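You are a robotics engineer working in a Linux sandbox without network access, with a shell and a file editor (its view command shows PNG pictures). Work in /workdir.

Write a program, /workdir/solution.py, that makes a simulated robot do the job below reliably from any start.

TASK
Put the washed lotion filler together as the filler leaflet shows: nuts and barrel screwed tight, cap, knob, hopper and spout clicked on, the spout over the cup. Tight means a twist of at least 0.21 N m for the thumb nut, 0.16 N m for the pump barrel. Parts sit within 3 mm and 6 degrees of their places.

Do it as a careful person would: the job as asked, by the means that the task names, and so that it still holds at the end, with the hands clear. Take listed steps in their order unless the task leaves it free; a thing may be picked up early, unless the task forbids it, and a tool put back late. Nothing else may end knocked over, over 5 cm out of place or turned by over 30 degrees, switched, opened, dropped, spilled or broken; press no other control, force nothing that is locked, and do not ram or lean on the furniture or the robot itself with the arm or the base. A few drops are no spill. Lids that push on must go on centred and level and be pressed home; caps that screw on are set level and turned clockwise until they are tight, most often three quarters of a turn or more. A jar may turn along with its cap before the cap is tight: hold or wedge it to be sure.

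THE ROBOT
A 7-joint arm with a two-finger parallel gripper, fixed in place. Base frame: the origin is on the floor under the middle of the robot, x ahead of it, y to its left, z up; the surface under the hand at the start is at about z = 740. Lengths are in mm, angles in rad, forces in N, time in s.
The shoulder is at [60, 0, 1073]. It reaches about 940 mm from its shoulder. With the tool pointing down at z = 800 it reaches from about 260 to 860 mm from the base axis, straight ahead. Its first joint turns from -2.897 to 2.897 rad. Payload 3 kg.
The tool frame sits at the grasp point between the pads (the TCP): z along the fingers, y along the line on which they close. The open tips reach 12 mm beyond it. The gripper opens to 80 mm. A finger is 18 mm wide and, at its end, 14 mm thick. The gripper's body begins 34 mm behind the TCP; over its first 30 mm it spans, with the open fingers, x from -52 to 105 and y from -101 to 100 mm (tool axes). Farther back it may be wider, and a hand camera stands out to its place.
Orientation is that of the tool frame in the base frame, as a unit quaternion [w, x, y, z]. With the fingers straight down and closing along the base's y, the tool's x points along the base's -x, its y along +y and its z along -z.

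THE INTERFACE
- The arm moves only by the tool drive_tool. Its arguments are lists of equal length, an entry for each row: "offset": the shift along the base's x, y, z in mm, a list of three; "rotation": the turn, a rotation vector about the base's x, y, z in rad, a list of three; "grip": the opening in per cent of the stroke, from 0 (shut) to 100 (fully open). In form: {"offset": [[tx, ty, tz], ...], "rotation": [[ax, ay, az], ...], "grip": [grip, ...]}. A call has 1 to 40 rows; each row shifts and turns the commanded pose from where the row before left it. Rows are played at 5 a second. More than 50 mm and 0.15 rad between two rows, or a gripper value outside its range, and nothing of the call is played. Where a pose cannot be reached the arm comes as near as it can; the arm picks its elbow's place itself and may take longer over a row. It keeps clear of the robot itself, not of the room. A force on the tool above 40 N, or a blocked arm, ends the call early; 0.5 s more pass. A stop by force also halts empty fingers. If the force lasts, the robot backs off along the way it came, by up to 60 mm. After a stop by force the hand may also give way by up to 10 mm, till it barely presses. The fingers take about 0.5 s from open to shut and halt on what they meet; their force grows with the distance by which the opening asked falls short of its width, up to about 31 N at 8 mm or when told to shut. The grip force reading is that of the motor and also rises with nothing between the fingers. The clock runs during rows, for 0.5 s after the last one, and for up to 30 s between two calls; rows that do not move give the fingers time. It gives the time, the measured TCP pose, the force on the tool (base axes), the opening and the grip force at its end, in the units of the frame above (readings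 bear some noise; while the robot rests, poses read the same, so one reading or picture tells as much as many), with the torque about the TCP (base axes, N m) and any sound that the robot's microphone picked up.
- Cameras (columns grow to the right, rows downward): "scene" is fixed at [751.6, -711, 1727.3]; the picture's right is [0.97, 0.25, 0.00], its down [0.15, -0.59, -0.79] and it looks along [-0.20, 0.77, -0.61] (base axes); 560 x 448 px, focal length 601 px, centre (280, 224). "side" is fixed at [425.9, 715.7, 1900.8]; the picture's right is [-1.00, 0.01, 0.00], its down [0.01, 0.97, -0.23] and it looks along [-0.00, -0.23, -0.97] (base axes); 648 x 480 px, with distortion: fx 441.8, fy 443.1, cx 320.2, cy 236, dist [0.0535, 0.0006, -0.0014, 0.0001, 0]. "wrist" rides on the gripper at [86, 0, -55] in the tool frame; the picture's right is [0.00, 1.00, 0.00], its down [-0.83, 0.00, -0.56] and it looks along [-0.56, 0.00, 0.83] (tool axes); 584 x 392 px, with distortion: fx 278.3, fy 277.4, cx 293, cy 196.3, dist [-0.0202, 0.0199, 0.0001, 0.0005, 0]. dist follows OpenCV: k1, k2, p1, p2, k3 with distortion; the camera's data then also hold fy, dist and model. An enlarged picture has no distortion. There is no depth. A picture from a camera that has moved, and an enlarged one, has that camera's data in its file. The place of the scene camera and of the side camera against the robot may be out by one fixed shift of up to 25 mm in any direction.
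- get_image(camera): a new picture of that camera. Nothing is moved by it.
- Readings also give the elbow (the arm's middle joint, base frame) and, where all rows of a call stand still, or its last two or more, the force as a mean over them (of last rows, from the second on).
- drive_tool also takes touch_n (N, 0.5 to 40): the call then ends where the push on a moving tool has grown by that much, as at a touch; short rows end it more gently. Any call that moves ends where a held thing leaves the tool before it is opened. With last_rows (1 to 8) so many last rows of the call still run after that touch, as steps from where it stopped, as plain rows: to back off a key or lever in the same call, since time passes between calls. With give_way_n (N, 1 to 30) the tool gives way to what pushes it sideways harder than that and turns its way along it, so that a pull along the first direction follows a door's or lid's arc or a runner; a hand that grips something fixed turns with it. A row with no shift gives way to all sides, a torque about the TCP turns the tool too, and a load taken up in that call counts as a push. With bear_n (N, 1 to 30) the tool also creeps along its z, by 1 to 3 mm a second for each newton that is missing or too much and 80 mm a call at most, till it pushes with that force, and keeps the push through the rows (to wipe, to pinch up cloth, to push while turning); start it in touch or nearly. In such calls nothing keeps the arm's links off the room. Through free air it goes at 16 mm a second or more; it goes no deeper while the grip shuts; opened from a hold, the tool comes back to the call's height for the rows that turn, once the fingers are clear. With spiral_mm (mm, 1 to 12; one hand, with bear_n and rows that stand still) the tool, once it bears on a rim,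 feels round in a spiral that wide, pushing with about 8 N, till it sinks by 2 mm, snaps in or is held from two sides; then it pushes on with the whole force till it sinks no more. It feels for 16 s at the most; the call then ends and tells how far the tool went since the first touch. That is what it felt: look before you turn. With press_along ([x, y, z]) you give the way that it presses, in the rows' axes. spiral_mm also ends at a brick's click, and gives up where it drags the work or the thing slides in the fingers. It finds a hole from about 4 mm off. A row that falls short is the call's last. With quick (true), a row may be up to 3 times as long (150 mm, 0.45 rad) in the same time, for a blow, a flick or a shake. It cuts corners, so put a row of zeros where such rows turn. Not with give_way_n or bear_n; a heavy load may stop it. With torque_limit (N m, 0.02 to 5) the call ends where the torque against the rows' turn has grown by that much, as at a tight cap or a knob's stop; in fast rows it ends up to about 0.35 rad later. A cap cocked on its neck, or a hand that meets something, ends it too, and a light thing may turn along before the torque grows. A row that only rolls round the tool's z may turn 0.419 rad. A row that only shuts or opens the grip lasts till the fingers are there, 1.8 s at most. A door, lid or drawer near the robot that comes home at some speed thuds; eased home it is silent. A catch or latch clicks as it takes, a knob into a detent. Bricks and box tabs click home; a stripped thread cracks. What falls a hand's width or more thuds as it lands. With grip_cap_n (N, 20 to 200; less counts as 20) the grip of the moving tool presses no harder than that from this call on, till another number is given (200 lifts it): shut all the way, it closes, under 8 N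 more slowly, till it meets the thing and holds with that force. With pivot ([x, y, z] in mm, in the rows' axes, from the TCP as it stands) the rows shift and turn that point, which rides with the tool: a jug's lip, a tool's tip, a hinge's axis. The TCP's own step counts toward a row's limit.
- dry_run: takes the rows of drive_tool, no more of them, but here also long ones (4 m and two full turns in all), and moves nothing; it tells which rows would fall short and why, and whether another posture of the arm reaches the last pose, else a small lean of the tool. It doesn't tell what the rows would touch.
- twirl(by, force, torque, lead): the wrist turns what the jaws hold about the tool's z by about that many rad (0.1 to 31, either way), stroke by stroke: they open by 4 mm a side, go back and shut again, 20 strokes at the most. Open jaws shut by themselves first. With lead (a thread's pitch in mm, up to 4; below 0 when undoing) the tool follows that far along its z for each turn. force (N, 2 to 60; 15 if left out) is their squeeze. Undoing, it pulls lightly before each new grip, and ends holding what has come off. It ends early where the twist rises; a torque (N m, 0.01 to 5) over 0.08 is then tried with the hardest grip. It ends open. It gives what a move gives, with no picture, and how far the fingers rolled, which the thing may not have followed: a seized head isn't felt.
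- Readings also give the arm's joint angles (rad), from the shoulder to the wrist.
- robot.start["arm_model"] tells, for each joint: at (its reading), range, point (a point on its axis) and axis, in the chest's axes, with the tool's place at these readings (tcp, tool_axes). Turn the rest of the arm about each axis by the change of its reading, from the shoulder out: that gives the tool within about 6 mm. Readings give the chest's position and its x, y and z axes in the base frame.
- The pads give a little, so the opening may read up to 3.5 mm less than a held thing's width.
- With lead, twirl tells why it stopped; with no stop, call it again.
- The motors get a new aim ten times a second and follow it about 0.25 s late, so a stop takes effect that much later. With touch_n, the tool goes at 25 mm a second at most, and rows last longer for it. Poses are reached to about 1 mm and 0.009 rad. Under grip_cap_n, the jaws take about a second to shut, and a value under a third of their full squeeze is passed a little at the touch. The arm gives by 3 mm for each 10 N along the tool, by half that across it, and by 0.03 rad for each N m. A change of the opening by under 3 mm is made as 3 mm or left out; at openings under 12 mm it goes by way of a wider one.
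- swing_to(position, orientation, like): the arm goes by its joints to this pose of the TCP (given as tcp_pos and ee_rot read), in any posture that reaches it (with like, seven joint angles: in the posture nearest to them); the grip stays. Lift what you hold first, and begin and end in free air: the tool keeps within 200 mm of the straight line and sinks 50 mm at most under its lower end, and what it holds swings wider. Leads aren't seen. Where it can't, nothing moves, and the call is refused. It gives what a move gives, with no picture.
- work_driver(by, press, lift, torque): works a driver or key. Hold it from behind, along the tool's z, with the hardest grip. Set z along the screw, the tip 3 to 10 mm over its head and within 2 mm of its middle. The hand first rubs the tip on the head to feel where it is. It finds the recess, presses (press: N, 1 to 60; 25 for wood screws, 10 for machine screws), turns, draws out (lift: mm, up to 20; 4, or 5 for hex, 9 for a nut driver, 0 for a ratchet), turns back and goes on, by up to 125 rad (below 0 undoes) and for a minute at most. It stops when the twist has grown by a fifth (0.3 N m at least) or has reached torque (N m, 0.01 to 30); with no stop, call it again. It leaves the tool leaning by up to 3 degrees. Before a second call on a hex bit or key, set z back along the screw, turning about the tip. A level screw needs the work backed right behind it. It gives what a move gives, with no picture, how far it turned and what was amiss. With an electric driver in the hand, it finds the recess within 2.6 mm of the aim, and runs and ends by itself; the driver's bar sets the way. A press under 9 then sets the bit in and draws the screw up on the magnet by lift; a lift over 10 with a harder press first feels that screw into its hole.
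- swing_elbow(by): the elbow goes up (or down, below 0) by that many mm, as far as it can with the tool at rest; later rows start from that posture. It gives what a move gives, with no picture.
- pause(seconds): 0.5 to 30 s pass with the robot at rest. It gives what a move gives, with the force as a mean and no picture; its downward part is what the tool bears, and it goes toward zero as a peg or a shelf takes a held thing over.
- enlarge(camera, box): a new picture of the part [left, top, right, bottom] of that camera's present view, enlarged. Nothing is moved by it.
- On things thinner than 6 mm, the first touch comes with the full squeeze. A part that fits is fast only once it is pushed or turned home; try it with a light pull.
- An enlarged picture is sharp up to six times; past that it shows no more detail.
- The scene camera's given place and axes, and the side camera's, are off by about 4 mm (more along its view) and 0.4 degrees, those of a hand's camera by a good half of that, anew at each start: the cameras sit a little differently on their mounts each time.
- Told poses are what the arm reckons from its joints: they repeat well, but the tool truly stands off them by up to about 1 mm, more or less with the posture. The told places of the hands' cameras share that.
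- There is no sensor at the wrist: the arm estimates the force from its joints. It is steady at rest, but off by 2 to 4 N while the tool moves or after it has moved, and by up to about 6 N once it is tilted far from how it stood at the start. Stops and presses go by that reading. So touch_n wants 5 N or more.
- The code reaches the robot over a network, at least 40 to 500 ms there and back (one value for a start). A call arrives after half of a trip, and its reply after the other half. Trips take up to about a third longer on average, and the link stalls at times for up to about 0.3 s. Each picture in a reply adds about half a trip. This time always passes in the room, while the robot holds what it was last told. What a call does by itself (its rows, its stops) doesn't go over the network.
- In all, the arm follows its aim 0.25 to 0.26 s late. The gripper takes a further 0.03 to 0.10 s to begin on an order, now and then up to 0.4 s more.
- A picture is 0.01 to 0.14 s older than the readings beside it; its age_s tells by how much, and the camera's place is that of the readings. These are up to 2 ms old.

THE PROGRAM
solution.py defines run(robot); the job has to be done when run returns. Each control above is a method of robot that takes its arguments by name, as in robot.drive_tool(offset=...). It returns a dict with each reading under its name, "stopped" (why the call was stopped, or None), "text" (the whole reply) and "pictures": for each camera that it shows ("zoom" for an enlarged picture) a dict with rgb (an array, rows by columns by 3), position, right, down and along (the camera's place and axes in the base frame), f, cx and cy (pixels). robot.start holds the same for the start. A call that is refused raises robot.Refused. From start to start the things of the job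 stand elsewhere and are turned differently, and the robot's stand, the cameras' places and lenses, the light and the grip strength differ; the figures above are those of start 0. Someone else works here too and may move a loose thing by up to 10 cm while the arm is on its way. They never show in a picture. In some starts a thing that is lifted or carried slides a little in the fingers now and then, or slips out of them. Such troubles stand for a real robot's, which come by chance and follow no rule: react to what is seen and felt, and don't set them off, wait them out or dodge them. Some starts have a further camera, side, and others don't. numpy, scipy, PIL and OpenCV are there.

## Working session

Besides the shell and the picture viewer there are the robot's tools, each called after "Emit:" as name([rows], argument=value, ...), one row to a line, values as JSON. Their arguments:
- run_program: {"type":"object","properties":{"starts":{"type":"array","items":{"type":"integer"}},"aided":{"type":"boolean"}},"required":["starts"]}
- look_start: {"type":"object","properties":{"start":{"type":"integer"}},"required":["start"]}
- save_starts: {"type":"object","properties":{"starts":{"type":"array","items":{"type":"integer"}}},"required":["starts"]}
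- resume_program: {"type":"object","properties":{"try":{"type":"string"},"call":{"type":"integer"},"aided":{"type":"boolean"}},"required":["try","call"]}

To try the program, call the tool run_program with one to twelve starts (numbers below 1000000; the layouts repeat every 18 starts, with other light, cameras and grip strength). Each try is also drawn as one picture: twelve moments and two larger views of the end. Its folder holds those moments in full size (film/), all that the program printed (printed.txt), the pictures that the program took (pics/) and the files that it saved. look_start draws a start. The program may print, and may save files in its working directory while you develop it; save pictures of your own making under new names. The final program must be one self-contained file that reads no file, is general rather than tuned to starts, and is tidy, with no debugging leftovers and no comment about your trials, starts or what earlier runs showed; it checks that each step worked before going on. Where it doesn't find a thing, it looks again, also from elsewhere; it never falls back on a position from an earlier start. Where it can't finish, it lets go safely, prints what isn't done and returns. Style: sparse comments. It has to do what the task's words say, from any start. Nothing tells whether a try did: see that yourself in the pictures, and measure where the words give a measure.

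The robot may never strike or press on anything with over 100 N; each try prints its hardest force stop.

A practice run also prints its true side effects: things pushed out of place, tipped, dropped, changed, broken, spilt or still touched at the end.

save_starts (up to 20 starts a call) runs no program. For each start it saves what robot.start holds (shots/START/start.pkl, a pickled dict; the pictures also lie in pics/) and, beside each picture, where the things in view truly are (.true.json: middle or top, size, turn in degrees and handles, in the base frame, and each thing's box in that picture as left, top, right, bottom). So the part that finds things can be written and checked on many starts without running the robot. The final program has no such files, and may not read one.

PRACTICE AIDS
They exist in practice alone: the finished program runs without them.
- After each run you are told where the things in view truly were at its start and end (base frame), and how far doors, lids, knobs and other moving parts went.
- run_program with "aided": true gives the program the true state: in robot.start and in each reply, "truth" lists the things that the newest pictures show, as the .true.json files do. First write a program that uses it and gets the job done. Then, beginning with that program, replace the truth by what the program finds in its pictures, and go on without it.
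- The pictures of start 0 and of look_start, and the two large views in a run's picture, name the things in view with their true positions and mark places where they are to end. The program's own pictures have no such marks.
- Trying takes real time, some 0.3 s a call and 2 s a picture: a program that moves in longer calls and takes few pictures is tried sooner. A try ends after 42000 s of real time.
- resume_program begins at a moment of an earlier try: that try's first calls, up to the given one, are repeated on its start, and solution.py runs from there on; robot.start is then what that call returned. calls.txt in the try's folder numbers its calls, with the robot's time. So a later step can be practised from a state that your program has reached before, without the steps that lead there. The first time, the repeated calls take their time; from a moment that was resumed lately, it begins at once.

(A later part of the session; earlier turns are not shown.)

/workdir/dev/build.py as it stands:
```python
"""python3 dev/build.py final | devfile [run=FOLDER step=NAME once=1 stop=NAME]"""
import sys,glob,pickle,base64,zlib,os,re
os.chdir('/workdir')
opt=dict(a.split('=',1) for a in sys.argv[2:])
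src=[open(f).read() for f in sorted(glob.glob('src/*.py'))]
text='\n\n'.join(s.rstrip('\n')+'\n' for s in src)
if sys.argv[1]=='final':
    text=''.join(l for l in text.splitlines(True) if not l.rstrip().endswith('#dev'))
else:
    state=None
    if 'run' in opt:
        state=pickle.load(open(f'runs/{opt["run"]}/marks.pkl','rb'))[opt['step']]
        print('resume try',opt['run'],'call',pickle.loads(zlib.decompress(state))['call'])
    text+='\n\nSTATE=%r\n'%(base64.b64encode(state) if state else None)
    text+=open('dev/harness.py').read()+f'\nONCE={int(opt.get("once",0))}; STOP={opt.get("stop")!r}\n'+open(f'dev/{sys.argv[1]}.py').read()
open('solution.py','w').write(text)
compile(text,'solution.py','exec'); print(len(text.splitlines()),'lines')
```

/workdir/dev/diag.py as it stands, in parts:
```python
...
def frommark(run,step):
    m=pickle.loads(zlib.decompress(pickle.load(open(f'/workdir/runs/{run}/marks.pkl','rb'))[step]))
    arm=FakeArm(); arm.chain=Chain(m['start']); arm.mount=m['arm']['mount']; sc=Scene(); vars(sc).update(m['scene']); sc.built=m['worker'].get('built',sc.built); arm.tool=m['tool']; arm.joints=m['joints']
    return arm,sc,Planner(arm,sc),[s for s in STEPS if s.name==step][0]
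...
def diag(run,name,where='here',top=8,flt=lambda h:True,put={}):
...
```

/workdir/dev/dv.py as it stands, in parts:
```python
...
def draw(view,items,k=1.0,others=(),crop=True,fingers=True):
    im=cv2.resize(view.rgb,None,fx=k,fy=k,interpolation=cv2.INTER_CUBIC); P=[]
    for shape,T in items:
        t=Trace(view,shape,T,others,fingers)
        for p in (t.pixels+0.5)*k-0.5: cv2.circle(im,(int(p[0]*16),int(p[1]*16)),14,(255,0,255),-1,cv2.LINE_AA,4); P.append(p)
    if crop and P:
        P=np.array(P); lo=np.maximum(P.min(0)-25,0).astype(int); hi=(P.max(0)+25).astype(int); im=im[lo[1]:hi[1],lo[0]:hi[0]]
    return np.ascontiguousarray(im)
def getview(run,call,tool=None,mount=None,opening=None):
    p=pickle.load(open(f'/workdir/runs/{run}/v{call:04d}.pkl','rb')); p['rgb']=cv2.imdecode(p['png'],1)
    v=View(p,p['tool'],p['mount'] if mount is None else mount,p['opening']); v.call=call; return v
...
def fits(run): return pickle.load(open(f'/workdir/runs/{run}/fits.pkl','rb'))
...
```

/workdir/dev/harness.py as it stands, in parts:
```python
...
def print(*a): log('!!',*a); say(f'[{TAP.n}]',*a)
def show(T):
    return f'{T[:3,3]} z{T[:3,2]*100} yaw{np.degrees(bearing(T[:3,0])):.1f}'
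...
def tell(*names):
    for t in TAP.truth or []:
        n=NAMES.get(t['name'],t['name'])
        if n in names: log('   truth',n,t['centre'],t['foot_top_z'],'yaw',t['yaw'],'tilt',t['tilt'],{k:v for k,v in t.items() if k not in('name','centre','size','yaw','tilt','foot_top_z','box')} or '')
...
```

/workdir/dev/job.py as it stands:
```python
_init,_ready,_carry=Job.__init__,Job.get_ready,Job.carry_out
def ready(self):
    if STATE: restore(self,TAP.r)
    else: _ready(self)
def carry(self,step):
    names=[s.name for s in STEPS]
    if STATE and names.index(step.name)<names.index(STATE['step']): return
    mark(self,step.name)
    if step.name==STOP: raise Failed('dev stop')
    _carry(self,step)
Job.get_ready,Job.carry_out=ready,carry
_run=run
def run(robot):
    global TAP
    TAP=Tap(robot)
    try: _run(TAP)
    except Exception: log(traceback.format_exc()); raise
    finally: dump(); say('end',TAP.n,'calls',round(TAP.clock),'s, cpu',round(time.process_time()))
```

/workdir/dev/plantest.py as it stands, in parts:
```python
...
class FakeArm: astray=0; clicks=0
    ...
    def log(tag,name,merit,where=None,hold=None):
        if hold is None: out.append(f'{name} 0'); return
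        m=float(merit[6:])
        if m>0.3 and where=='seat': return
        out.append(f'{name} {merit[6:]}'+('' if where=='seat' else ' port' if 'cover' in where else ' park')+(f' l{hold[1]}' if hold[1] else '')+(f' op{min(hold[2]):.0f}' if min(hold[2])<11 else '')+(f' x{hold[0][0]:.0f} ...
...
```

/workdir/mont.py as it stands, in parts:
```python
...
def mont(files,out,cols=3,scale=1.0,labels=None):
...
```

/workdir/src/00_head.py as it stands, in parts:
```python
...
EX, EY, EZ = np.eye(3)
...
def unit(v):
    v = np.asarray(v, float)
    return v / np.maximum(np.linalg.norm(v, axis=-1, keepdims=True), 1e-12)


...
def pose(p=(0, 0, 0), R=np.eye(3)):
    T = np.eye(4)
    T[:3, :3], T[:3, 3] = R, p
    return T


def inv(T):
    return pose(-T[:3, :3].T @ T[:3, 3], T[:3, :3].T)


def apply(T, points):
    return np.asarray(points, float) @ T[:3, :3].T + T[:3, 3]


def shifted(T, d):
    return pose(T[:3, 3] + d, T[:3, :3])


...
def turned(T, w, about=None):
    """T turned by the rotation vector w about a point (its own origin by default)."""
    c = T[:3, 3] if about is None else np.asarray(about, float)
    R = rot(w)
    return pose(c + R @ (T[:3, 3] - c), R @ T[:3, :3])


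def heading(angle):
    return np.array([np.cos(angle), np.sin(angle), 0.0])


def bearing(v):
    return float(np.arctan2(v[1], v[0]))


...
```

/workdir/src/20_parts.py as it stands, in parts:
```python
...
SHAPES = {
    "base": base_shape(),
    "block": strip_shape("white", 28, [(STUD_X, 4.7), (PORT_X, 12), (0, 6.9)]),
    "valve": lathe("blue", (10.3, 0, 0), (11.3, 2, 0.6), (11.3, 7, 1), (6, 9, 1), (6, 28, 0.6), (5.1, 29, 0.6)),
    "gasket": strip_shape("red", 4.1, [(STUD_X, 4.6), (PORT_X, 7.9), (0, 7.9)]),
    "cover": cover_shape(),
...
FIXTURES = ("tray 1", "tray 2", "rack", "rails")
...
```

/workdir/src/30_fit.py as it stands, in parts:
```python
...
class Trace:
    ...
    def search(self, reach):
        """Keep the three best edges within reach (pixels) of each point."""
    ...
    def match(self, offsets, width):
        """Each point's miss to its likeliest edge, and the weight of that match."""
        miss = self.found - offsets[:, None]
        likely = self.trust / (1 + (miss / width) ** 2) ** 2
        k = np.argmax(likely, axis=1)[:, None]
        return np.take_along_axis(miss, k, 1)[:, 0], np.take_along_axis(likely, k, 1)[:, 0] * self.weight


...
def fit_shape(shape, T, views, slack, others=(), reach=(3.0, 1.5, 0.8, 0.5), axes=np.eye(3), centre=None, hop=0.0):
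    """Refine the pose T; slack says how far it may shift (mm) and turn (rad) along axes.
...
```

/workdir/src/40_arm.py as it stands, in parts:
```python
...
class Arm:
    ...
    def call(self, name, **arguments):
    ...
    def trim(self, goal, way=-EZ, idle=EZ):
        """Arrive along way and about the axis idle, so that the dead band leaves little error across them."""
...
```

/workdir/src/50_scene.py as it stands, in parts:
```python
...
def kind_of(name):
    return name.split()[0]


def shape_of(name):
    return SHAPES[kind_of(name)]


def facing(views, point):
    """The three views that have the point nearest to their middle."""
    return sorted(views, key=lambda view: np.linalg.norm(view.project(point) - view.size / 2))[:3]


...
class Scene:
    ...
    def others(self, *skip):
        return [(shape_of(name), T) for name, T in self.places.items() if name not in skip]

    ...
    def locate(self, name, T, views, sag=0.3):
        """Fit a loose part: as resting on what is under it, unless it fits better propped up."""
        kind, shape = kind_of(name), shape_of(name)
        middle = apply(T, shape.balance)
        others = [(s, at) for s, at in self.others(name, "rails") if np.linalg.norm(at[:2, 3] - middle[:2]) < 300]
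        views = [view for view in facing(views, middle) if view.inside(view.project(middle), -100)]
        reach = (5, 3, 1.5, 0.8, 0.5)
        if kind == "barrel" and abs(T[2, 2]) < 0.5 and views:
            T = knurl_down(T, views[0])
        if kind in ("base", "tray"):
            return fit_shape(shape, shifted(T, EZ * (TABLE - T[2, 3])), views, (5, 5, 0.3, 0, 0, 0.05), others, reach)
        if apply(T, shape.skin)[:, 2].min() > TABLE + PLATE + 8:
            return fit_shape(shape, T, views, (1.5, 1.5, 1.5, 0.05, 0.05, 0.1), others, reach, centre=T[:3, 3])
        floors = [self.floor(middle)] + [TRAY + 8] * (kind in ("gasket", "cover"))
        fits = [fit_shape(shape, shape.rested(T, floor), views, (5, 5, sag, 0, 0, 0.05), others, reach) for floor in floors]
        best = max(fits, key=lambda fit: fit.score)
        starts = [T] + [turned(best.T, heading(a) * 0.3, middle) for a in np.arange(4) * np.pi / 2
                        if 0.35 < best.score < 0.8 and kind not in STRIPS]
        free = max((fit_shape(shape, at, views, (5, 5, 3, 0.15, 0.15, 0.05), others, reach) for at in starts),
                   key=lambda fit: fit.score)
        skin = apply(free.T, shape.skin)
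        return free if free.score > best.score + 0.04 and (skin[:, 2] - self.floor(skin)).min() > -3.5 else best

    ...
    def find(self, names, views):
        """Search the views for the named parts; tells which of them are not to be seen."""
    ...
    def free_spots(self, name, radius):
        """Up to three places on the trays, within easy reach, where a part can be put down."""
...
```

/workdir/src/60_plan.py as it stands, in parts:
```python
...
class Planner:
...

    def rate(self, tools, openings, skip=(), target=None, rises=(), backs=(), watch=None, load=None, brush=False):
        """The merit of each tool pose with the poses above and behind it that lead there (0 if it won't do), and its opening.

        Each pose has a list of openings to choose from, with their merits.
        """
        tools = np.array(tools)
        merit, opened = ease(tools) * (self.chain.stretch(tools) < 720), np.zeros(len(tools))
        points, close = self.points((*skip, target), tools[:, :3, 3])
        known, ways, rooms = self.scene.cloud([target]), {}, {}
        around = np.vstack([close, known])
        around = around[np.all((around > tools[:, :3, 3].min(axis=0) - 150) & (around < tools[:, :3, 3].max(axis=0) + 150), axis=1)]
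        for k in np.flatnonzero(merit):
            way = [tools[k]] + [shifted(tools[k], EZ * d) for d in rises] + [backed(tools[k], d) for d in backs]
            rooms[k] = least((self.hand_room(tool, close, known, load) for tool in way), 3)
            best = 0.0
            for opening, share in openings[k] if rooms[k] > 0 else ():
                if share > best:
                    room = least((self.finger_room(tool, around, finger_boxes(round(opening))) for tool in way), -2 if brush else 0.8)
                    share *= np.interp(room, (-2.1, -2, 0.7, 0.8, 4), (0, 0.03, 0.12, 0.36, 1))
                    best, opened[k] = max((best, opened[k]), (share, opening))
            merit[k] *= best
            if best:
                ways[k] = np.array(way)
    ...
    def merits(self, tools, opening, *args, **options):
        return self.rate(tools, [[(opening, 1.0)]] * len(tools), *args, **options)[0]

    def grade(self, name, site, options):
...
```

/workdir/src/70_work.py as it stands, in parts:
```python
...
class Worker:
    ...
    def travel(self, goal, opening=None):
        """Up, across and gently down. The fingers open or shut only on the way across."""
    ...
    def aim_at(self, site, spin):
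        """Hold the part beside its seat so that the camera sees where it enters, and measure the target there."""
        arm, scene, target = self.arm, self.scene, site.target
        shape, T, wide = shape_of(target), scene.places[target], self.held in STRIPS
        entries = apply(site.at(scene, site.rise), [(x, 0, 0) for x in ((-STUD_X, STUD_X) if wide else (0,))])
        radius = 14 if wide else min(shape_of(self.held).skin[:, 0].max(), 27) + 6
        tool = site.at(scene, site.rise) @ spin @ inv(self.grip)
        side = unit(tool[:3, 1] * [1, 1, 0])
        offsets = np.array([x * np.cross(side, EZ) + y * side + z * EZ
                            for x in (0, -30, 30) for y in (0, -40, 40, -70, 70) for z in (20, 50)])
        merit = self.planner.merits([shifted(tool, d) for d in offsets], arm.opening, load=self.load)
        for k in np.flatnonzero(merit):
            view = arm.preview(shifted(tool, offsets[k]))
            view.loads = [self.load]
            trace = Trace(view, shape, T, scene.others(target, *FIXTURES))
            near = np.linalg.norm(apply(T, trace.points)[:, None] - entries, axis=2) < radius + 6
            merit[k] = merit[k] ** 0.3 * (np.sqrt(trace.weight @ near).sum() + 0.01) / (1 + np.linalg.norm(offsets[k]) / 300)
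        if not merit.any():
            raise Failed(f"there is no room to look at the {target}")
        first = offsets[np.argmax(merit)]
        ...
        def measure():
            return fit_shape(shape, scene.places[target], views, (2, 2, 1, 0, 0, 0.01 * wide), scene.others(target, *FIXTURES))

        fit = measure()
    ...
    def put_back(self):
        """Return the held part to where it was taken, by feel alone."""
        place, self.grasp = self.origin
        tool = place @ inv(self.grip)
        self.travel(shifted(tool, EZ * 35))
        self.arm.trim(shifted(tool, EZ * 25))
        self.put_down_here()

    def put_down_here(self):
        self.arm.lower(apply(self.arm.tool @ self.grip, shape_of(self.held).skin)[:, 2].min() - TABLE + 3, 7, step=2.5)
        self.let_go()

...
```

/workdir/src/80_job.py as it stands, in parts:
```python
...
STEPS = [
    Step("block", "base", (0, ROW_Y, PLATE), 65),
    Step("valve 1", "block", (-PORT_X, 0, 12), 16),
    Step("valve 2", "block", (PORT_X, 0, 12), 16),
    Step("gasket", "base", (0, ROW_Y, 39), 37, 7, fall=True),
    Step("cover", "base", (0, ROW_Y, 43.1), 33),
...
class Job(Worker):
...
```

View /tmp/f.png

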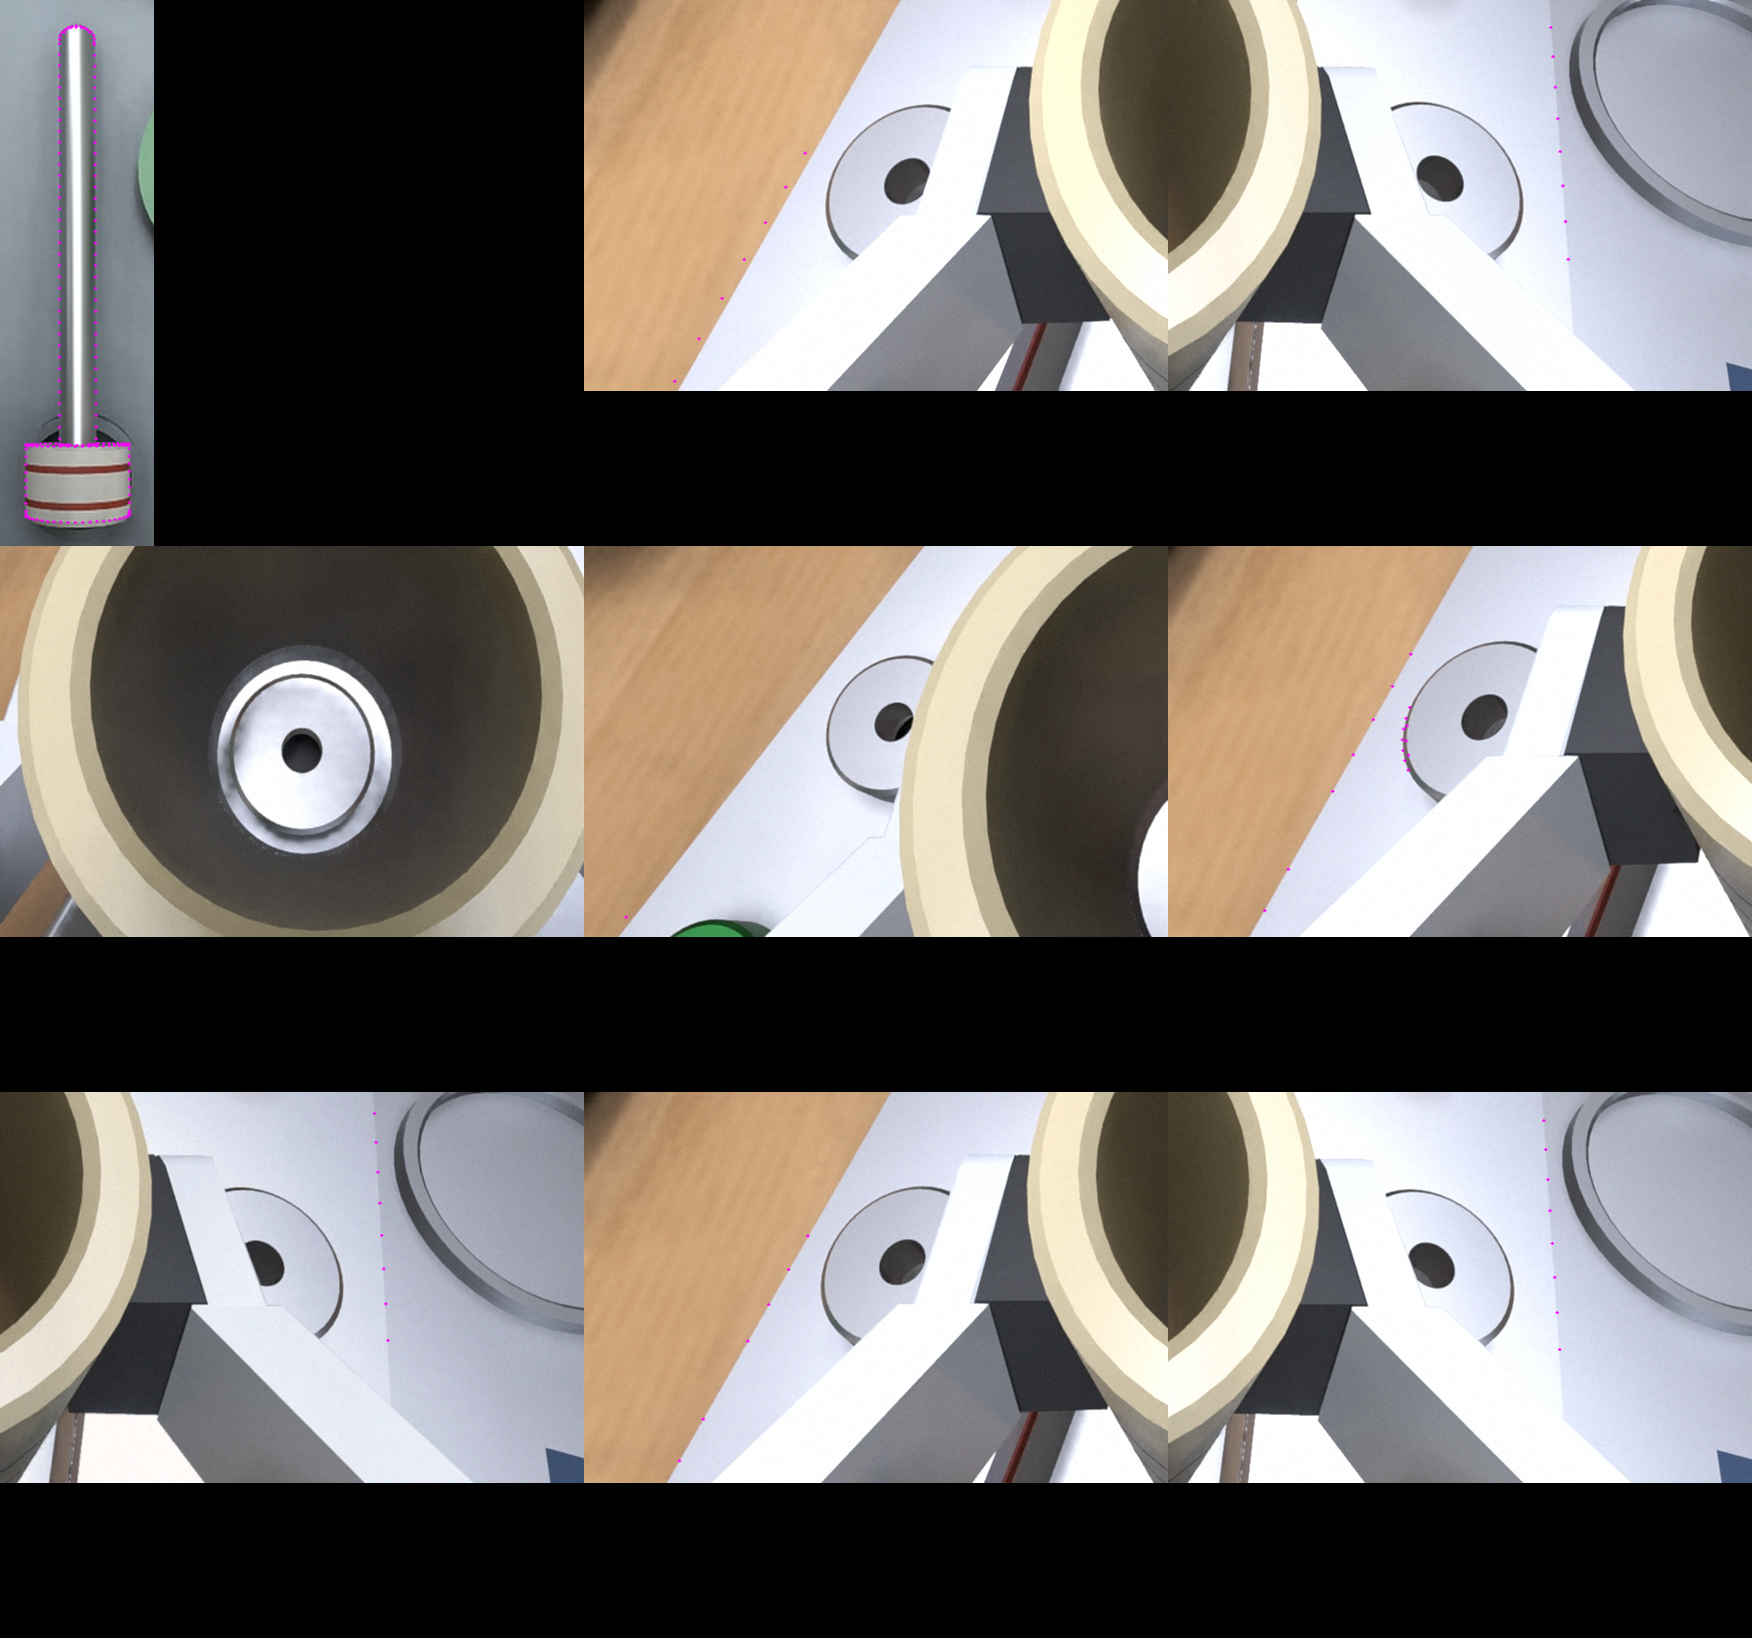

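```bash
cd /workdir && export OMP_NUM_THREADS=1 && python3 - <<'E'
def sub(f,a,b):
    s=open(f).read(); assert s.count(a)==1,(f,a,s.count(a)); open(f,'w').write(s.replace(a,b))
W='src/70_work.py'
sub(W,'''        side = unit(tool[:3, 1] * [1, 1, 0])
        offsets = np.array([x * np.cross(side, EZ) + y * side + z * EZ
                            for x in (0, -30, 30) for y in (0, -40, 40, -70, 70) for z in (20, 50)])
        merit = self.planner.merits([shifted(tool, d) for d in offsets], arm.opening, load=self.load)
''','''        ways = [heading(bearing(tool[:3, 1]) + k * np.pi / 4) for k in range(8)]
        offsets = np.array([d + z * EZ for d in [0 * EX] + [r * way for r in (38, 72, 110) for way in ways] for z in (20, 50)])
        merit = self.planner.merits([shifted(tool, d) for d in offsets], arm.opening, rises=(30, 60, 90, 120), load=self.load, need=8)
''')
sub(W,'''            return fit_shape(shape, scene.places[target], views, (2, 2, 1, 0, 0, 0.01 * wide), scene.others(target, *FIXTURES))
''','''            slack, others = (2, 2, 1, 0, 0, 0.01 * wide), scene.others(target, *FIXTURES)
            return fit_shape(shape, scene.places[target], views, slack, others, hop=2.5)
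''')
sub(W,'''        """Return the held part to where it was taken, by feel alone."""
        place, self.grasp = self.origin
        tool = place @ inv(self.grip)
        self.travel(shifted(tool, EZ * 35))
        self.arm.trim(shifted(tool, EZ * 25))
        self.put_down_here()
''','''        """Put the held part down by feel, the same side up as it was taken: at a free spot, or else where it was."""
        place, self.grasp = self.origin
        tool, skin = place @ inv(self.grip), apply(place, shape_of(self.held).skin)
        foot = np.r_[skin[:, :2].mean(axis=0), skin[:, 2].min()]
        spots = self.scene.free_spots(self.held, np.linalg.norm((skin - foot)[:, :2], axis=1).max() + 8)
        tools = [shifted(turned(tool, EZ * k * np.pi / 6, foot), spot - foot + EZ * 10) for spot in spots for k in range(12)]
        merit = self.planner.merits(tools, self.grasp.opening, rises=(40,), backs=(35, 75), load=self.load, need=6)
        tool = tools[int(np.argmax(merit))] if merit.any() else tool
        self.travel(shifted(tool, EZ * 35))
        self.arm.trim(shifted(tool, EZ * 25))
        self.put_down_here()
''')
P='src/60_plan.py'
sub(P,'''    def rate(self, tools, openings, skip=(), target=None, rises=(), backs=(), watch=None, load=None, brush=False):''',
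'''    def rate(self, tools, openings, skip=(), target=None, rises=(), backs=(), watch=None, load=None, brush=False, need=3):''')
sub(P,'''for tool in way), 3)
            best = 0.0''','''for tool in way), need)
            best = 0.0''')
sub(P,'''        return self.rate(tools, [[(opening, 1.0)]] * len(tools), *args, **options)[0]
''','''        return self.rate(tools, [[(opening, 1.0)]] * len(tools), *args, **options)[0] if tools else np.zeros(0)
''')
S='src/50_scene.py'
sub(S,'''        free = max((fit_shape(shape, at, views, (5, 5, 3, 0.15, 0.15, 0.05), others, reach) for at in starts),
                   key=lambda fit: fit.score)''','''        free = max((fit_shape(shape, at, views, (5, 5, 3, 0.15, 0.15, 0.05), others, reach, hop=4.0 * (at is T and best.score > 0.35))
                    for at in starts), key=lambda fit: fit.score)''')
E
grep -n "merits(" src/*.py | cut -c1-170
cat > /tmp/a.py <<'E'
exec(open('/workdir/dev/diag.py').read())
F=fits('036_start60')
arm,sc,pl,st=frommark('036_start60','spout')
z=unit([-73.64,67.65,0]); x=heading(np.radians(-132.6)); T=pose([593.74,334.2,751.92],np.c_[x,np.cross(z,x),z]); print(T, np.linalg.det(T[:3,:3]))
print({n:show(t) for n,t in sc.places.items() if n in('base','tray 1','tray 2','hopper','rails')})
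E
python3 /tmp/a.py; ls runs/036_start60/v06[6-8]*
```

```text
src/60_plan.py:229:    def merits(self, tools, opening, *args, **options):
src/70_work.py:153:        merit = self.planner.merits([shifted(tool, d) for d in offsets], arm.opening, rises=(30, 60, 90, 120), load=self.load, need=8)
src/70_work.py:233:        merit = self.planner.merits(tools, self.grasp.opening, rises=(40,), backs=(35, 75), load=self.load, need=6)
src/70_work.py:324:        merit = self.planner.merits(tools, opening, [name], seat.target, rises=(8,), backs=(30, 60))
src/70_work.py:348:        free = self.planner.merits(tools, opening + 4, [name], seat.target, rises=(bottom[2] - self.scene.places[name][2, 3],), backs=(40,)) > 0.25
[[ -0.68   0.    -0.74 593.74]
 [ -0.74   0.     0.68 334.2 ]
 [  0.     1.     0.   751.92]
 [  0.     0.     0.     1.  ]] 0.9999997678689874
{'base': '[511.14 202.94 740.62] z[  0.   0. 100.] yaw37.6', 'tray 1': '[554.22 -99.25 740.41] z[  0.   0. 100.] yaw-90.1', 'tray 2': '[562.38 525.6  740.28] z[  0.   0. 100.] yaw-83.3', 'rails': '[562.38 525.6  740.28] z[  0.   0. 100.] yaw-83.3', 'hopper': '[457.17 511.31 744.95] z[ -0.  -0. 100.] yaw45.0'}
runs/036_start60/v0661.pkl
runs/036_start60/v0663.pkl
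runs/036_start60/v0665.pkl
runs/036_start60/v0667.pkl
runs/036_start60/v0669.pkl
runs/036_start60/v0671.pkl
runs/036_start60/v0673.pkl
runs/036_start60/v0675.pkl
runs/036_start60/v0677.pkl
runs/036_start60/v0679.pkl
runs/036_start60/v0681.pkl
runs/036_start60/v0683.pkl
runs/036_start60/v0689.pkl
```

View /workdir/runs/036_start60/film.png

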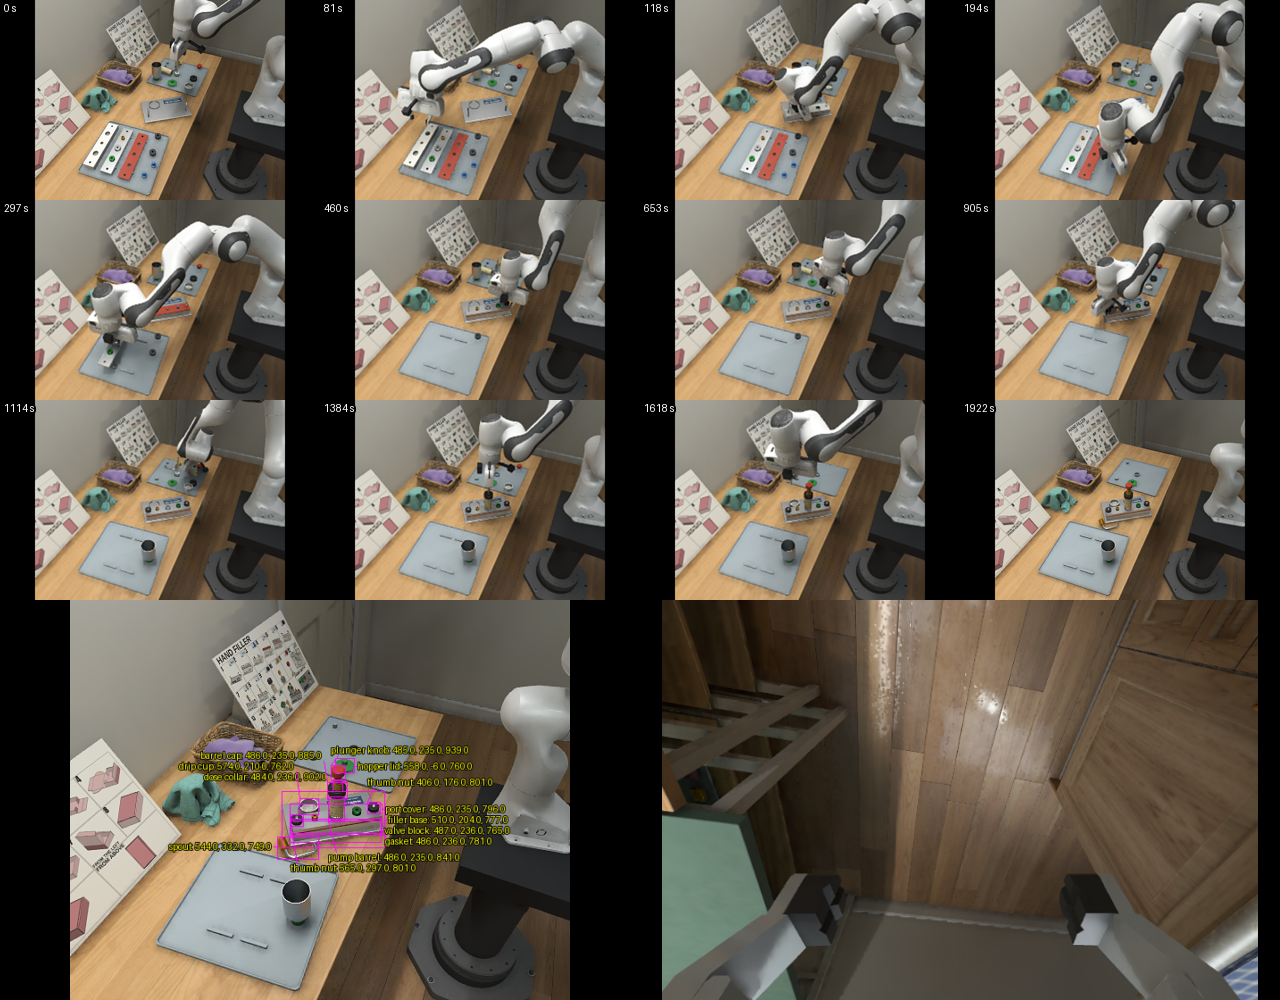

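```bash
cd /workdir && export OMP_NUM_THREADS=1 && cat > /tmp/a.py <<'E'
exec(open('/workdir/dev/diag.py').read())
F=fits('036_start60')
arm,sc,pl,st=frommark('036_start60','spout')
V=[getview('036_start60',c) for c in range(661,684,2)]
sc.places.pop('spout'); print(sc.find(['spout'],V)); T=sc.places['spout']; print(T.round(2))
diag('036_start60','spout',put={'spout':T},top=10)
v=facing(V,T[:3,3]); mont([draw(x,[(SHAPES['spout'],T)],2.5) for x in v],'/tmp/f.png',3,1.0,['']*3)
E
python3 /tmp/a.py; cat dev/plantest.py | head -70
```

```text
[]
[[ -0.07   0.67  -0.74 593.78]
 [ -0.07   0.74   0.67 334.3 ]
 [  0.99   0.1   -0.   751.92]
 [  0.     0.     0.     1.  ]]
036_start60 spout here [593.78 334.3  751.92] z[-74.01  67.25  -0.  ] yaw-132.3 66
    p[  7. -31.  62.] w9 tz[-0.07 -0.07 -1.  ] ease 0.96 reach 0.34 st 528 arm 0 low 43 hand (nut 2 -8) fing (tray 2 2.4) floor 8.5
    p[  7. -31.  62.] w9 tz[-0.07 -0.07 -1.  ] ease 0.96 reach 1.05 st 528 arm 1 low 43 hand (nut 2 -8) fing (tray 2 2.4) floor 8.5
    p[  7. -49.  62.] w9 tz[-0.07 -0.07 -1.  ] ease 0.96 reach 0.98 st 511 arm -10 low 42 hand (base -9) fing (gasket 6.4) floor 3.1
    p[  7. -49.  62.] w9 tz[-0.07 -0.07 -1.  ] ease 0.96 reach 0.34 st 511 arm -10 low 42 hand (base -9) fing (gasket 6.4) floor 3.1
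    p[  7. -19.  62.] w9 tz[-0.07 -0.07 -1.  ] ease 0.96 reach 0.35 st 539 arm 9 low 45 hand (nut 2 -3) fing (tray 2 -2.7) floor -2.9
    p[  7. -19.  62.] w9 tz[-0.07 -0.07 -1.  ] ease 0.96 reach 1.03 st 539 arm 9 low 45 hand (nut 2 -3) fing (tray 2 -2.7) floor -2.9
    p[  7. -33.  62.] w9 tz[ 0.13  0.15 -0.98] ease 0.91 reach 0.22 st 475 arm -12 low 41 hand (base -9) fing (tray 2 2.4) floor 6.0
    p[  7. -33.  62.] w9 tz[ 0.13  0.15 -0.98] ease 0.91 reach 0.71 st 475 arm -12 low 38 hand (base -9) fing (tray 2 2.4) floor 6.0
    p[  7. -51.  62.] w9 tz[ 0.13  0.15 -0.98] ease 0.91 reach 0.67 st 459 arm -12 low 36 hand (base -8) fing (cover 3.8) floor 0.6
    p[  7. -51.  62.] w9 tz[ 0.13  0.15 -0.98] ease 0.91 reach 0.20 st 459 arm -12 low 39 hand (base -8) fing (cover 3.8) floor 0.6
exec(open('/workdir/dev/dv.py').read())
import time
S=pickle.load(open('/workdir/dev/scenes.pkl','rb'))
class FakeArm: astray=0; clicks=0
def setup(run):
    arm=FakeArm(); arm.chain=Chain(S[run]['start']); arm.mount=S[run]['mount']; sc=Scene(); sc.places={k:v.copy() for k,v in S[run]['places'].items()}; sc.furnish()
    return arm,sc,Planner(arm,sc)
def simulate(run,rng=None,routes=True):
    global log
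    arm,sc,pl=setup(run); out=[]; t0=time.time()
    def log(tag,name,merit,where=None,hold=None):
        if hold is None: out.append(f'{name} 0'); return
        m=float(merit[6:])
        if m>0.3 and where=='seat': return
        out.append(f'{name} {merit[6:]}'+('' if where=='seat' else ' port' if 'cover' in where else ' park')+(f' l{hold[1]}' if hold[1] else '')+(f' op{min(hold[2]):.0f}' if min(hold[2])<11 else '')+(f' x{hold[0][0]:.0f}' if abs(hold[0][0])>10 else '')+(f' tube{-hold[0][1]:.0f}' if hold[0][1]<-12 and name=='spout' else ''))
    job=Job.__new__(Job); job.arm,job.scene,job.planner=arm,sc,pl
    def goto(T,opening,load=None):
        if routes:
            try: pl.route(T,opening,load)
            except Failed: out.append('NOROUTE')
        arm.tool=T; arm.joints=arm.chain.solve(T[None])[0][0]
    moved=set()
    def carry(name,first,site,last):
        if rng is not None and name not in moved and rng.random()<0.5:
            moved.add(name); displace(sc,name,rng); return False
        T=sc.places[name]@first.spin@first.hold.T; goto(backed(T,75),first.opening); sc.places.pop(name); arm.tool=shifted(T,EZ*35)
        goto(site.at(sc,site.rise+20)@last.spin@last.hold.T,last.hold.width,(shape_of(name),inv(last.hold.T)))
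        sc.places[name]=site.at(sc)@last.spin; arm.tool=backed(site.at(sc,site.rest)@last.spin@last.hold.T,75); arm.joints=arm.chain.solve(arm.tool[None])[0][0]; return True
    job.carry=carry; job.let_go=lambda:0; job.stand_clear=lambda:0; job.press=lambda f:0
    arm.tool=pose(heading(1.)*660+EZ*1100,fingers_down(1+np.pi/2,-0.6)); arm.joints=arm.chain.solve(arm.tool[None])[0][0]
    def drag(name):
        T=sc.places[name]
        if np.linalg.norm(T[:2,3])<780: return False
        sc.places[name]=shifted(T,-np.sign(T[:3,0]@T[:3,3])*T[:3,0]*70); out.append(f'DRAG {np.linalg.norm(T[:2,3]):.0f}'); return True
    job.drag_near=drag
    for st in STEPS:
        t=time.time()
        try: job.bring(st)
        except Failed as e:
            out.append('FAILED '+str(e)); pickle.dump((run,st.name,sc.places),open(f'/tmp/fail_{run}_{st.name}_{int(t)%100000}.pkl','wb')); out.append(str(int(t)%100000))
        sc.built.append(st.name)
        if time.time()-t>15: out.append(f'({st.name} {time.time()-t:.0f}s)')
        sc.places[st.name]=st.seat.at(sc)
    print(int(run.split('start')[1])%18,f'{time.time()-t0:.0f}s',' | '.join(out),flush=True)
def displace(sc,name,rng):
    old=sc.places.pop(name); shape=shape_of(name); P=sc.cloud(list(sc.places))
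    for _ in range(200):
        T=turned(shifted(old,heading(rng.uniform(0,7))*rng.uniform(40,100)),EZ*rng.uniform(-.5,.5),apply(old,shape.middle)); skin=apply(T,shape.skin); fl=sc.floor(skin)
        if fl.max()>TRAY or np.ptp(fl)>0 or np.linalg.norm(T[:2,3])>max(800,np.linalg.norm(old[:2,3])): continue
        T=shape.rested(T,fl[0]); skin=apply(T,shape.skin)
        if cKDTree(np.vstack([P,sc.fence])[:,:2]).query(skin[:,:2])[0].min()>8: sc.places[name]=T; return
    sc.places[name]=old
if __name__=='__main__':
    runs=[a for a in sys.argv[1:] if a in S] or list(S); opt=dict(a.split('=') for a in sys.argv[1:] if '=' in a)
    if 'half' in opt: runs=runs[int(opt['half'])::2]
    for run in runs: simulate(run,np.random.default_rng([int(opt['seed']),int(run.split('start')[1])]) if 'seed' in opt else None)
```

```bash
cd /workdir && cat > /tmp/a.py <<'E'
import glob,re
for d in sorted(glob.glob('/workdir/runs/0[23]*')):
    try: L=open(d+'/log.txt').read().split('\n')
    except: continue
    g=None;k=0
    for l in L:
        m=re.match(r'\[(\d+) (\d+)s\]\s*(.*)',l)
        if not m: continue
        t=m[3]
        if t.startswith('gripped'): g=(int(m[1]),int(m[2]),t.split()[1]); k=0
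        if t.startswith('in hand') and g:
            k+=1; v=[float(x) for x in re.findall(r'-?\d+\.?\d*',t.split('[',1)[1])]
            if v[2]>2: print(d[-11:],'slide',g[2],'weigh',k,'t',int(m[2])-g[1],v[:3])
        if 'left the tool' in t: print(d[-11:],'DROP',g[2],'after weigh',k,'t',int(m[2])-g[1],re.search(r'row \d+',t)[0],'calls',int(m[1])-g[0])
E
python3 /tmp/a.py; ls -d runs/0[23]*| wc -l
```

```text
031_start43 slide cover weigh 2 t 14 [0.17, 0.02, 3.53]
031_start43 DROP cup after weigh 1 t 13 row 4 calls 8
031_start50 slide gasket weigh 2 t 13 [0.11, 0.01, 3.32]
036_start43 slide lid weigh 2 t 26 [-0.05, -0.0, 3.1]
036_start50 slide gasket weigh 2 t 14 [0.16, 0.01, 3.36]
036_start50 DROP piston after weigh 1 t 5 row 5 calls 3
54
```

```bash
cd /workdir && export OMP_NUM_THREADS=1 && cat dev/job.py > dev/drop.py && cat >> dev/drop.py <<'E'

import random
DROPS={}; SINCE=[None,0.0]; JOB=[None]
def init(self,robot):
    _init(self,robot); JOB[0]=self
    rng=random.Random(repr(robot.start['tcp_pos'])+repr(robot.start['pictures']['wrist']['rgb'].sum())+SALT)
    DROPS.update({s.name:rng.uniform(1,32) for s in STEPS if rng.random()<SHARE.get(kind_of(s.name),SHARE['*'])}); log('drops',{k:round(v) for k,v in DROPS.items()})
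Job.__init__=init
_rows=Arm.rows
def rows(self,shifts,turns=None,rest=0,**o):
    job=JOB[0]; name=job.held if job else None
    if name!=SINCE[0]: SINCE[:]=name,TAP.clock
    n=len(np.reshape(shifts,(-1,3)))
    if name in DROPS and n>2 and not o.get('bear_n') and TAP.clock+0.2*n>SINCE[1]+DROPS[name]:
        k=int(np.clip((SINCE[1]+DROPS.pop(name)-TAP.clock)/0.2,0,min(n,40)-2)); m=min(k+3,n,40)
        sh=np.reshape(np.asarray(shifts,float),(-1,3))[:m]; tu=np.zeros_like(sh) if turns is None else np.asarray(turns,float)[:m]
        wide=min(job.grasp.hold.width+7,80)/0.8
        self.call('drive_tool',offset=sh.tolist()+[[0,0,0]]*3,rotation=tu.tolist()+[[0,0,0]]*3,grip=[0]*k+[wide]*(m-k+3),**o)
        self.call('drive_tool',offset=[[0,0,0]]*4,rotation=[[0,0,0]]*4,grip=[0]*4)
        self.aim=self.tool; log('!! DROP',name,'at',self.tool[:3,3].round(),'opening',self.opening)
        return 'the held thing left the tool'
    return _rows(self,shifts,turns,rest,**o)
Arm.rows=rows
_recover=Job.recover
def recover(self):
    _recover(self)
    if FAILS[-1]: tell(kind_of(FAILS[-1]))
FAILS=[None]
_carry2=Job.carry_out
def carry2(self,step): FAILS.append(step.name); return _carry2(self,step)
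Job.carry_out,Job.recover=carry2,recover
SALT='a'; SHARE={'*':0.3}
E
python3 dev/build.py drop && (python3 dev/plantest.py half=0 > /tmp/p0 2>&1 & python3 dev/plantest.py half=1 > /tmp/p1 2>&1; wait; cat /tmp/p0 /tmp/p1)
```

```text
2124 lines
1 24s gasket 0.25 op7 x45 | barrel 0 | hopper 1.00 park | barrel 0.10 park l1.57 | spout 0.03 park l1.57 | spout 0.03 port l1.1 | spout 0.06 port l0.36 tube49 | spout 0.15 l0.82
0 17s spout 0.04 park l1.57 | spout 0.05 port l0.82 | spout 0.08 port l0.2 tube31 | spout 0.09 l0.82
3 16s block 0.12 op4 | barrel 0.10 park l1.57 | spout 0.04 park l1.57 | spout 0.05 port l0.82 | spout 0.08 port l0.2 tube49 | spout 0.23 l0.72
6 16s barrel 0 | hopper 1.00 park | barrel 0.11 park l1.57 | spout 0.05 port l0.95 | spout 0.08 port l0.2 tube31 | spout 0.18 l0.82
12 10s barrel 0.11 park l1.57 | spout 0.24 l0.82 | hopper 0.17 l1.1
13 24s barrel 0 | hopper 1.00 park | barrel 0.16 l1.1 | cup 0.27 l0.33 | spout 0.02 park l1.57 | spout 0.02 port l1.1 | spout 0.04 port l0.82 | spout 0.07 l0.2 tube49
9 20s block 0 | DRAG 884 | block 0.03 l0.6 x-18 | DRAG 856 | barrel 0.08 park l1.57 | spout 0.03 park l1.57 | spout 0.04 port l1.1 | spout 0.07 l0.33 tube49
2 15s barrel 0 | piston 1.00 park | barrel 0 | hopper 1.00 park | barrel 0.22 l1.3 | spout 0.05 port l0.82 | spout 0.09 port l0.2 tube49 | spout 0.30 l0.72
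5 10s barrel 0.12 park l1.57 | spout 0.07 park l1.57 tube19 | spout 0.16 l0.82
8 15s barrel 0.25 l1.1 | spout 0.04 park l1.57 tube19 | spout 0.05 port l0.82 | spout 0.08 l0.2 tube49
15 27s barrel 0.09 park l1.57 | spout 0.01 park l1.57 | spout 0.02 port l1.1 | spout 0.03 port l0.33 tube49 | spout 0.06 l0.33 tube49 | (spout 17s)
17 16s barrel 0.11 park l1.85 | spout 0.03 park l1.3 | spout 0.03 port l0.82 | spout 0.06 l0.46 tube49 | hopper 0.11 l0.95
```

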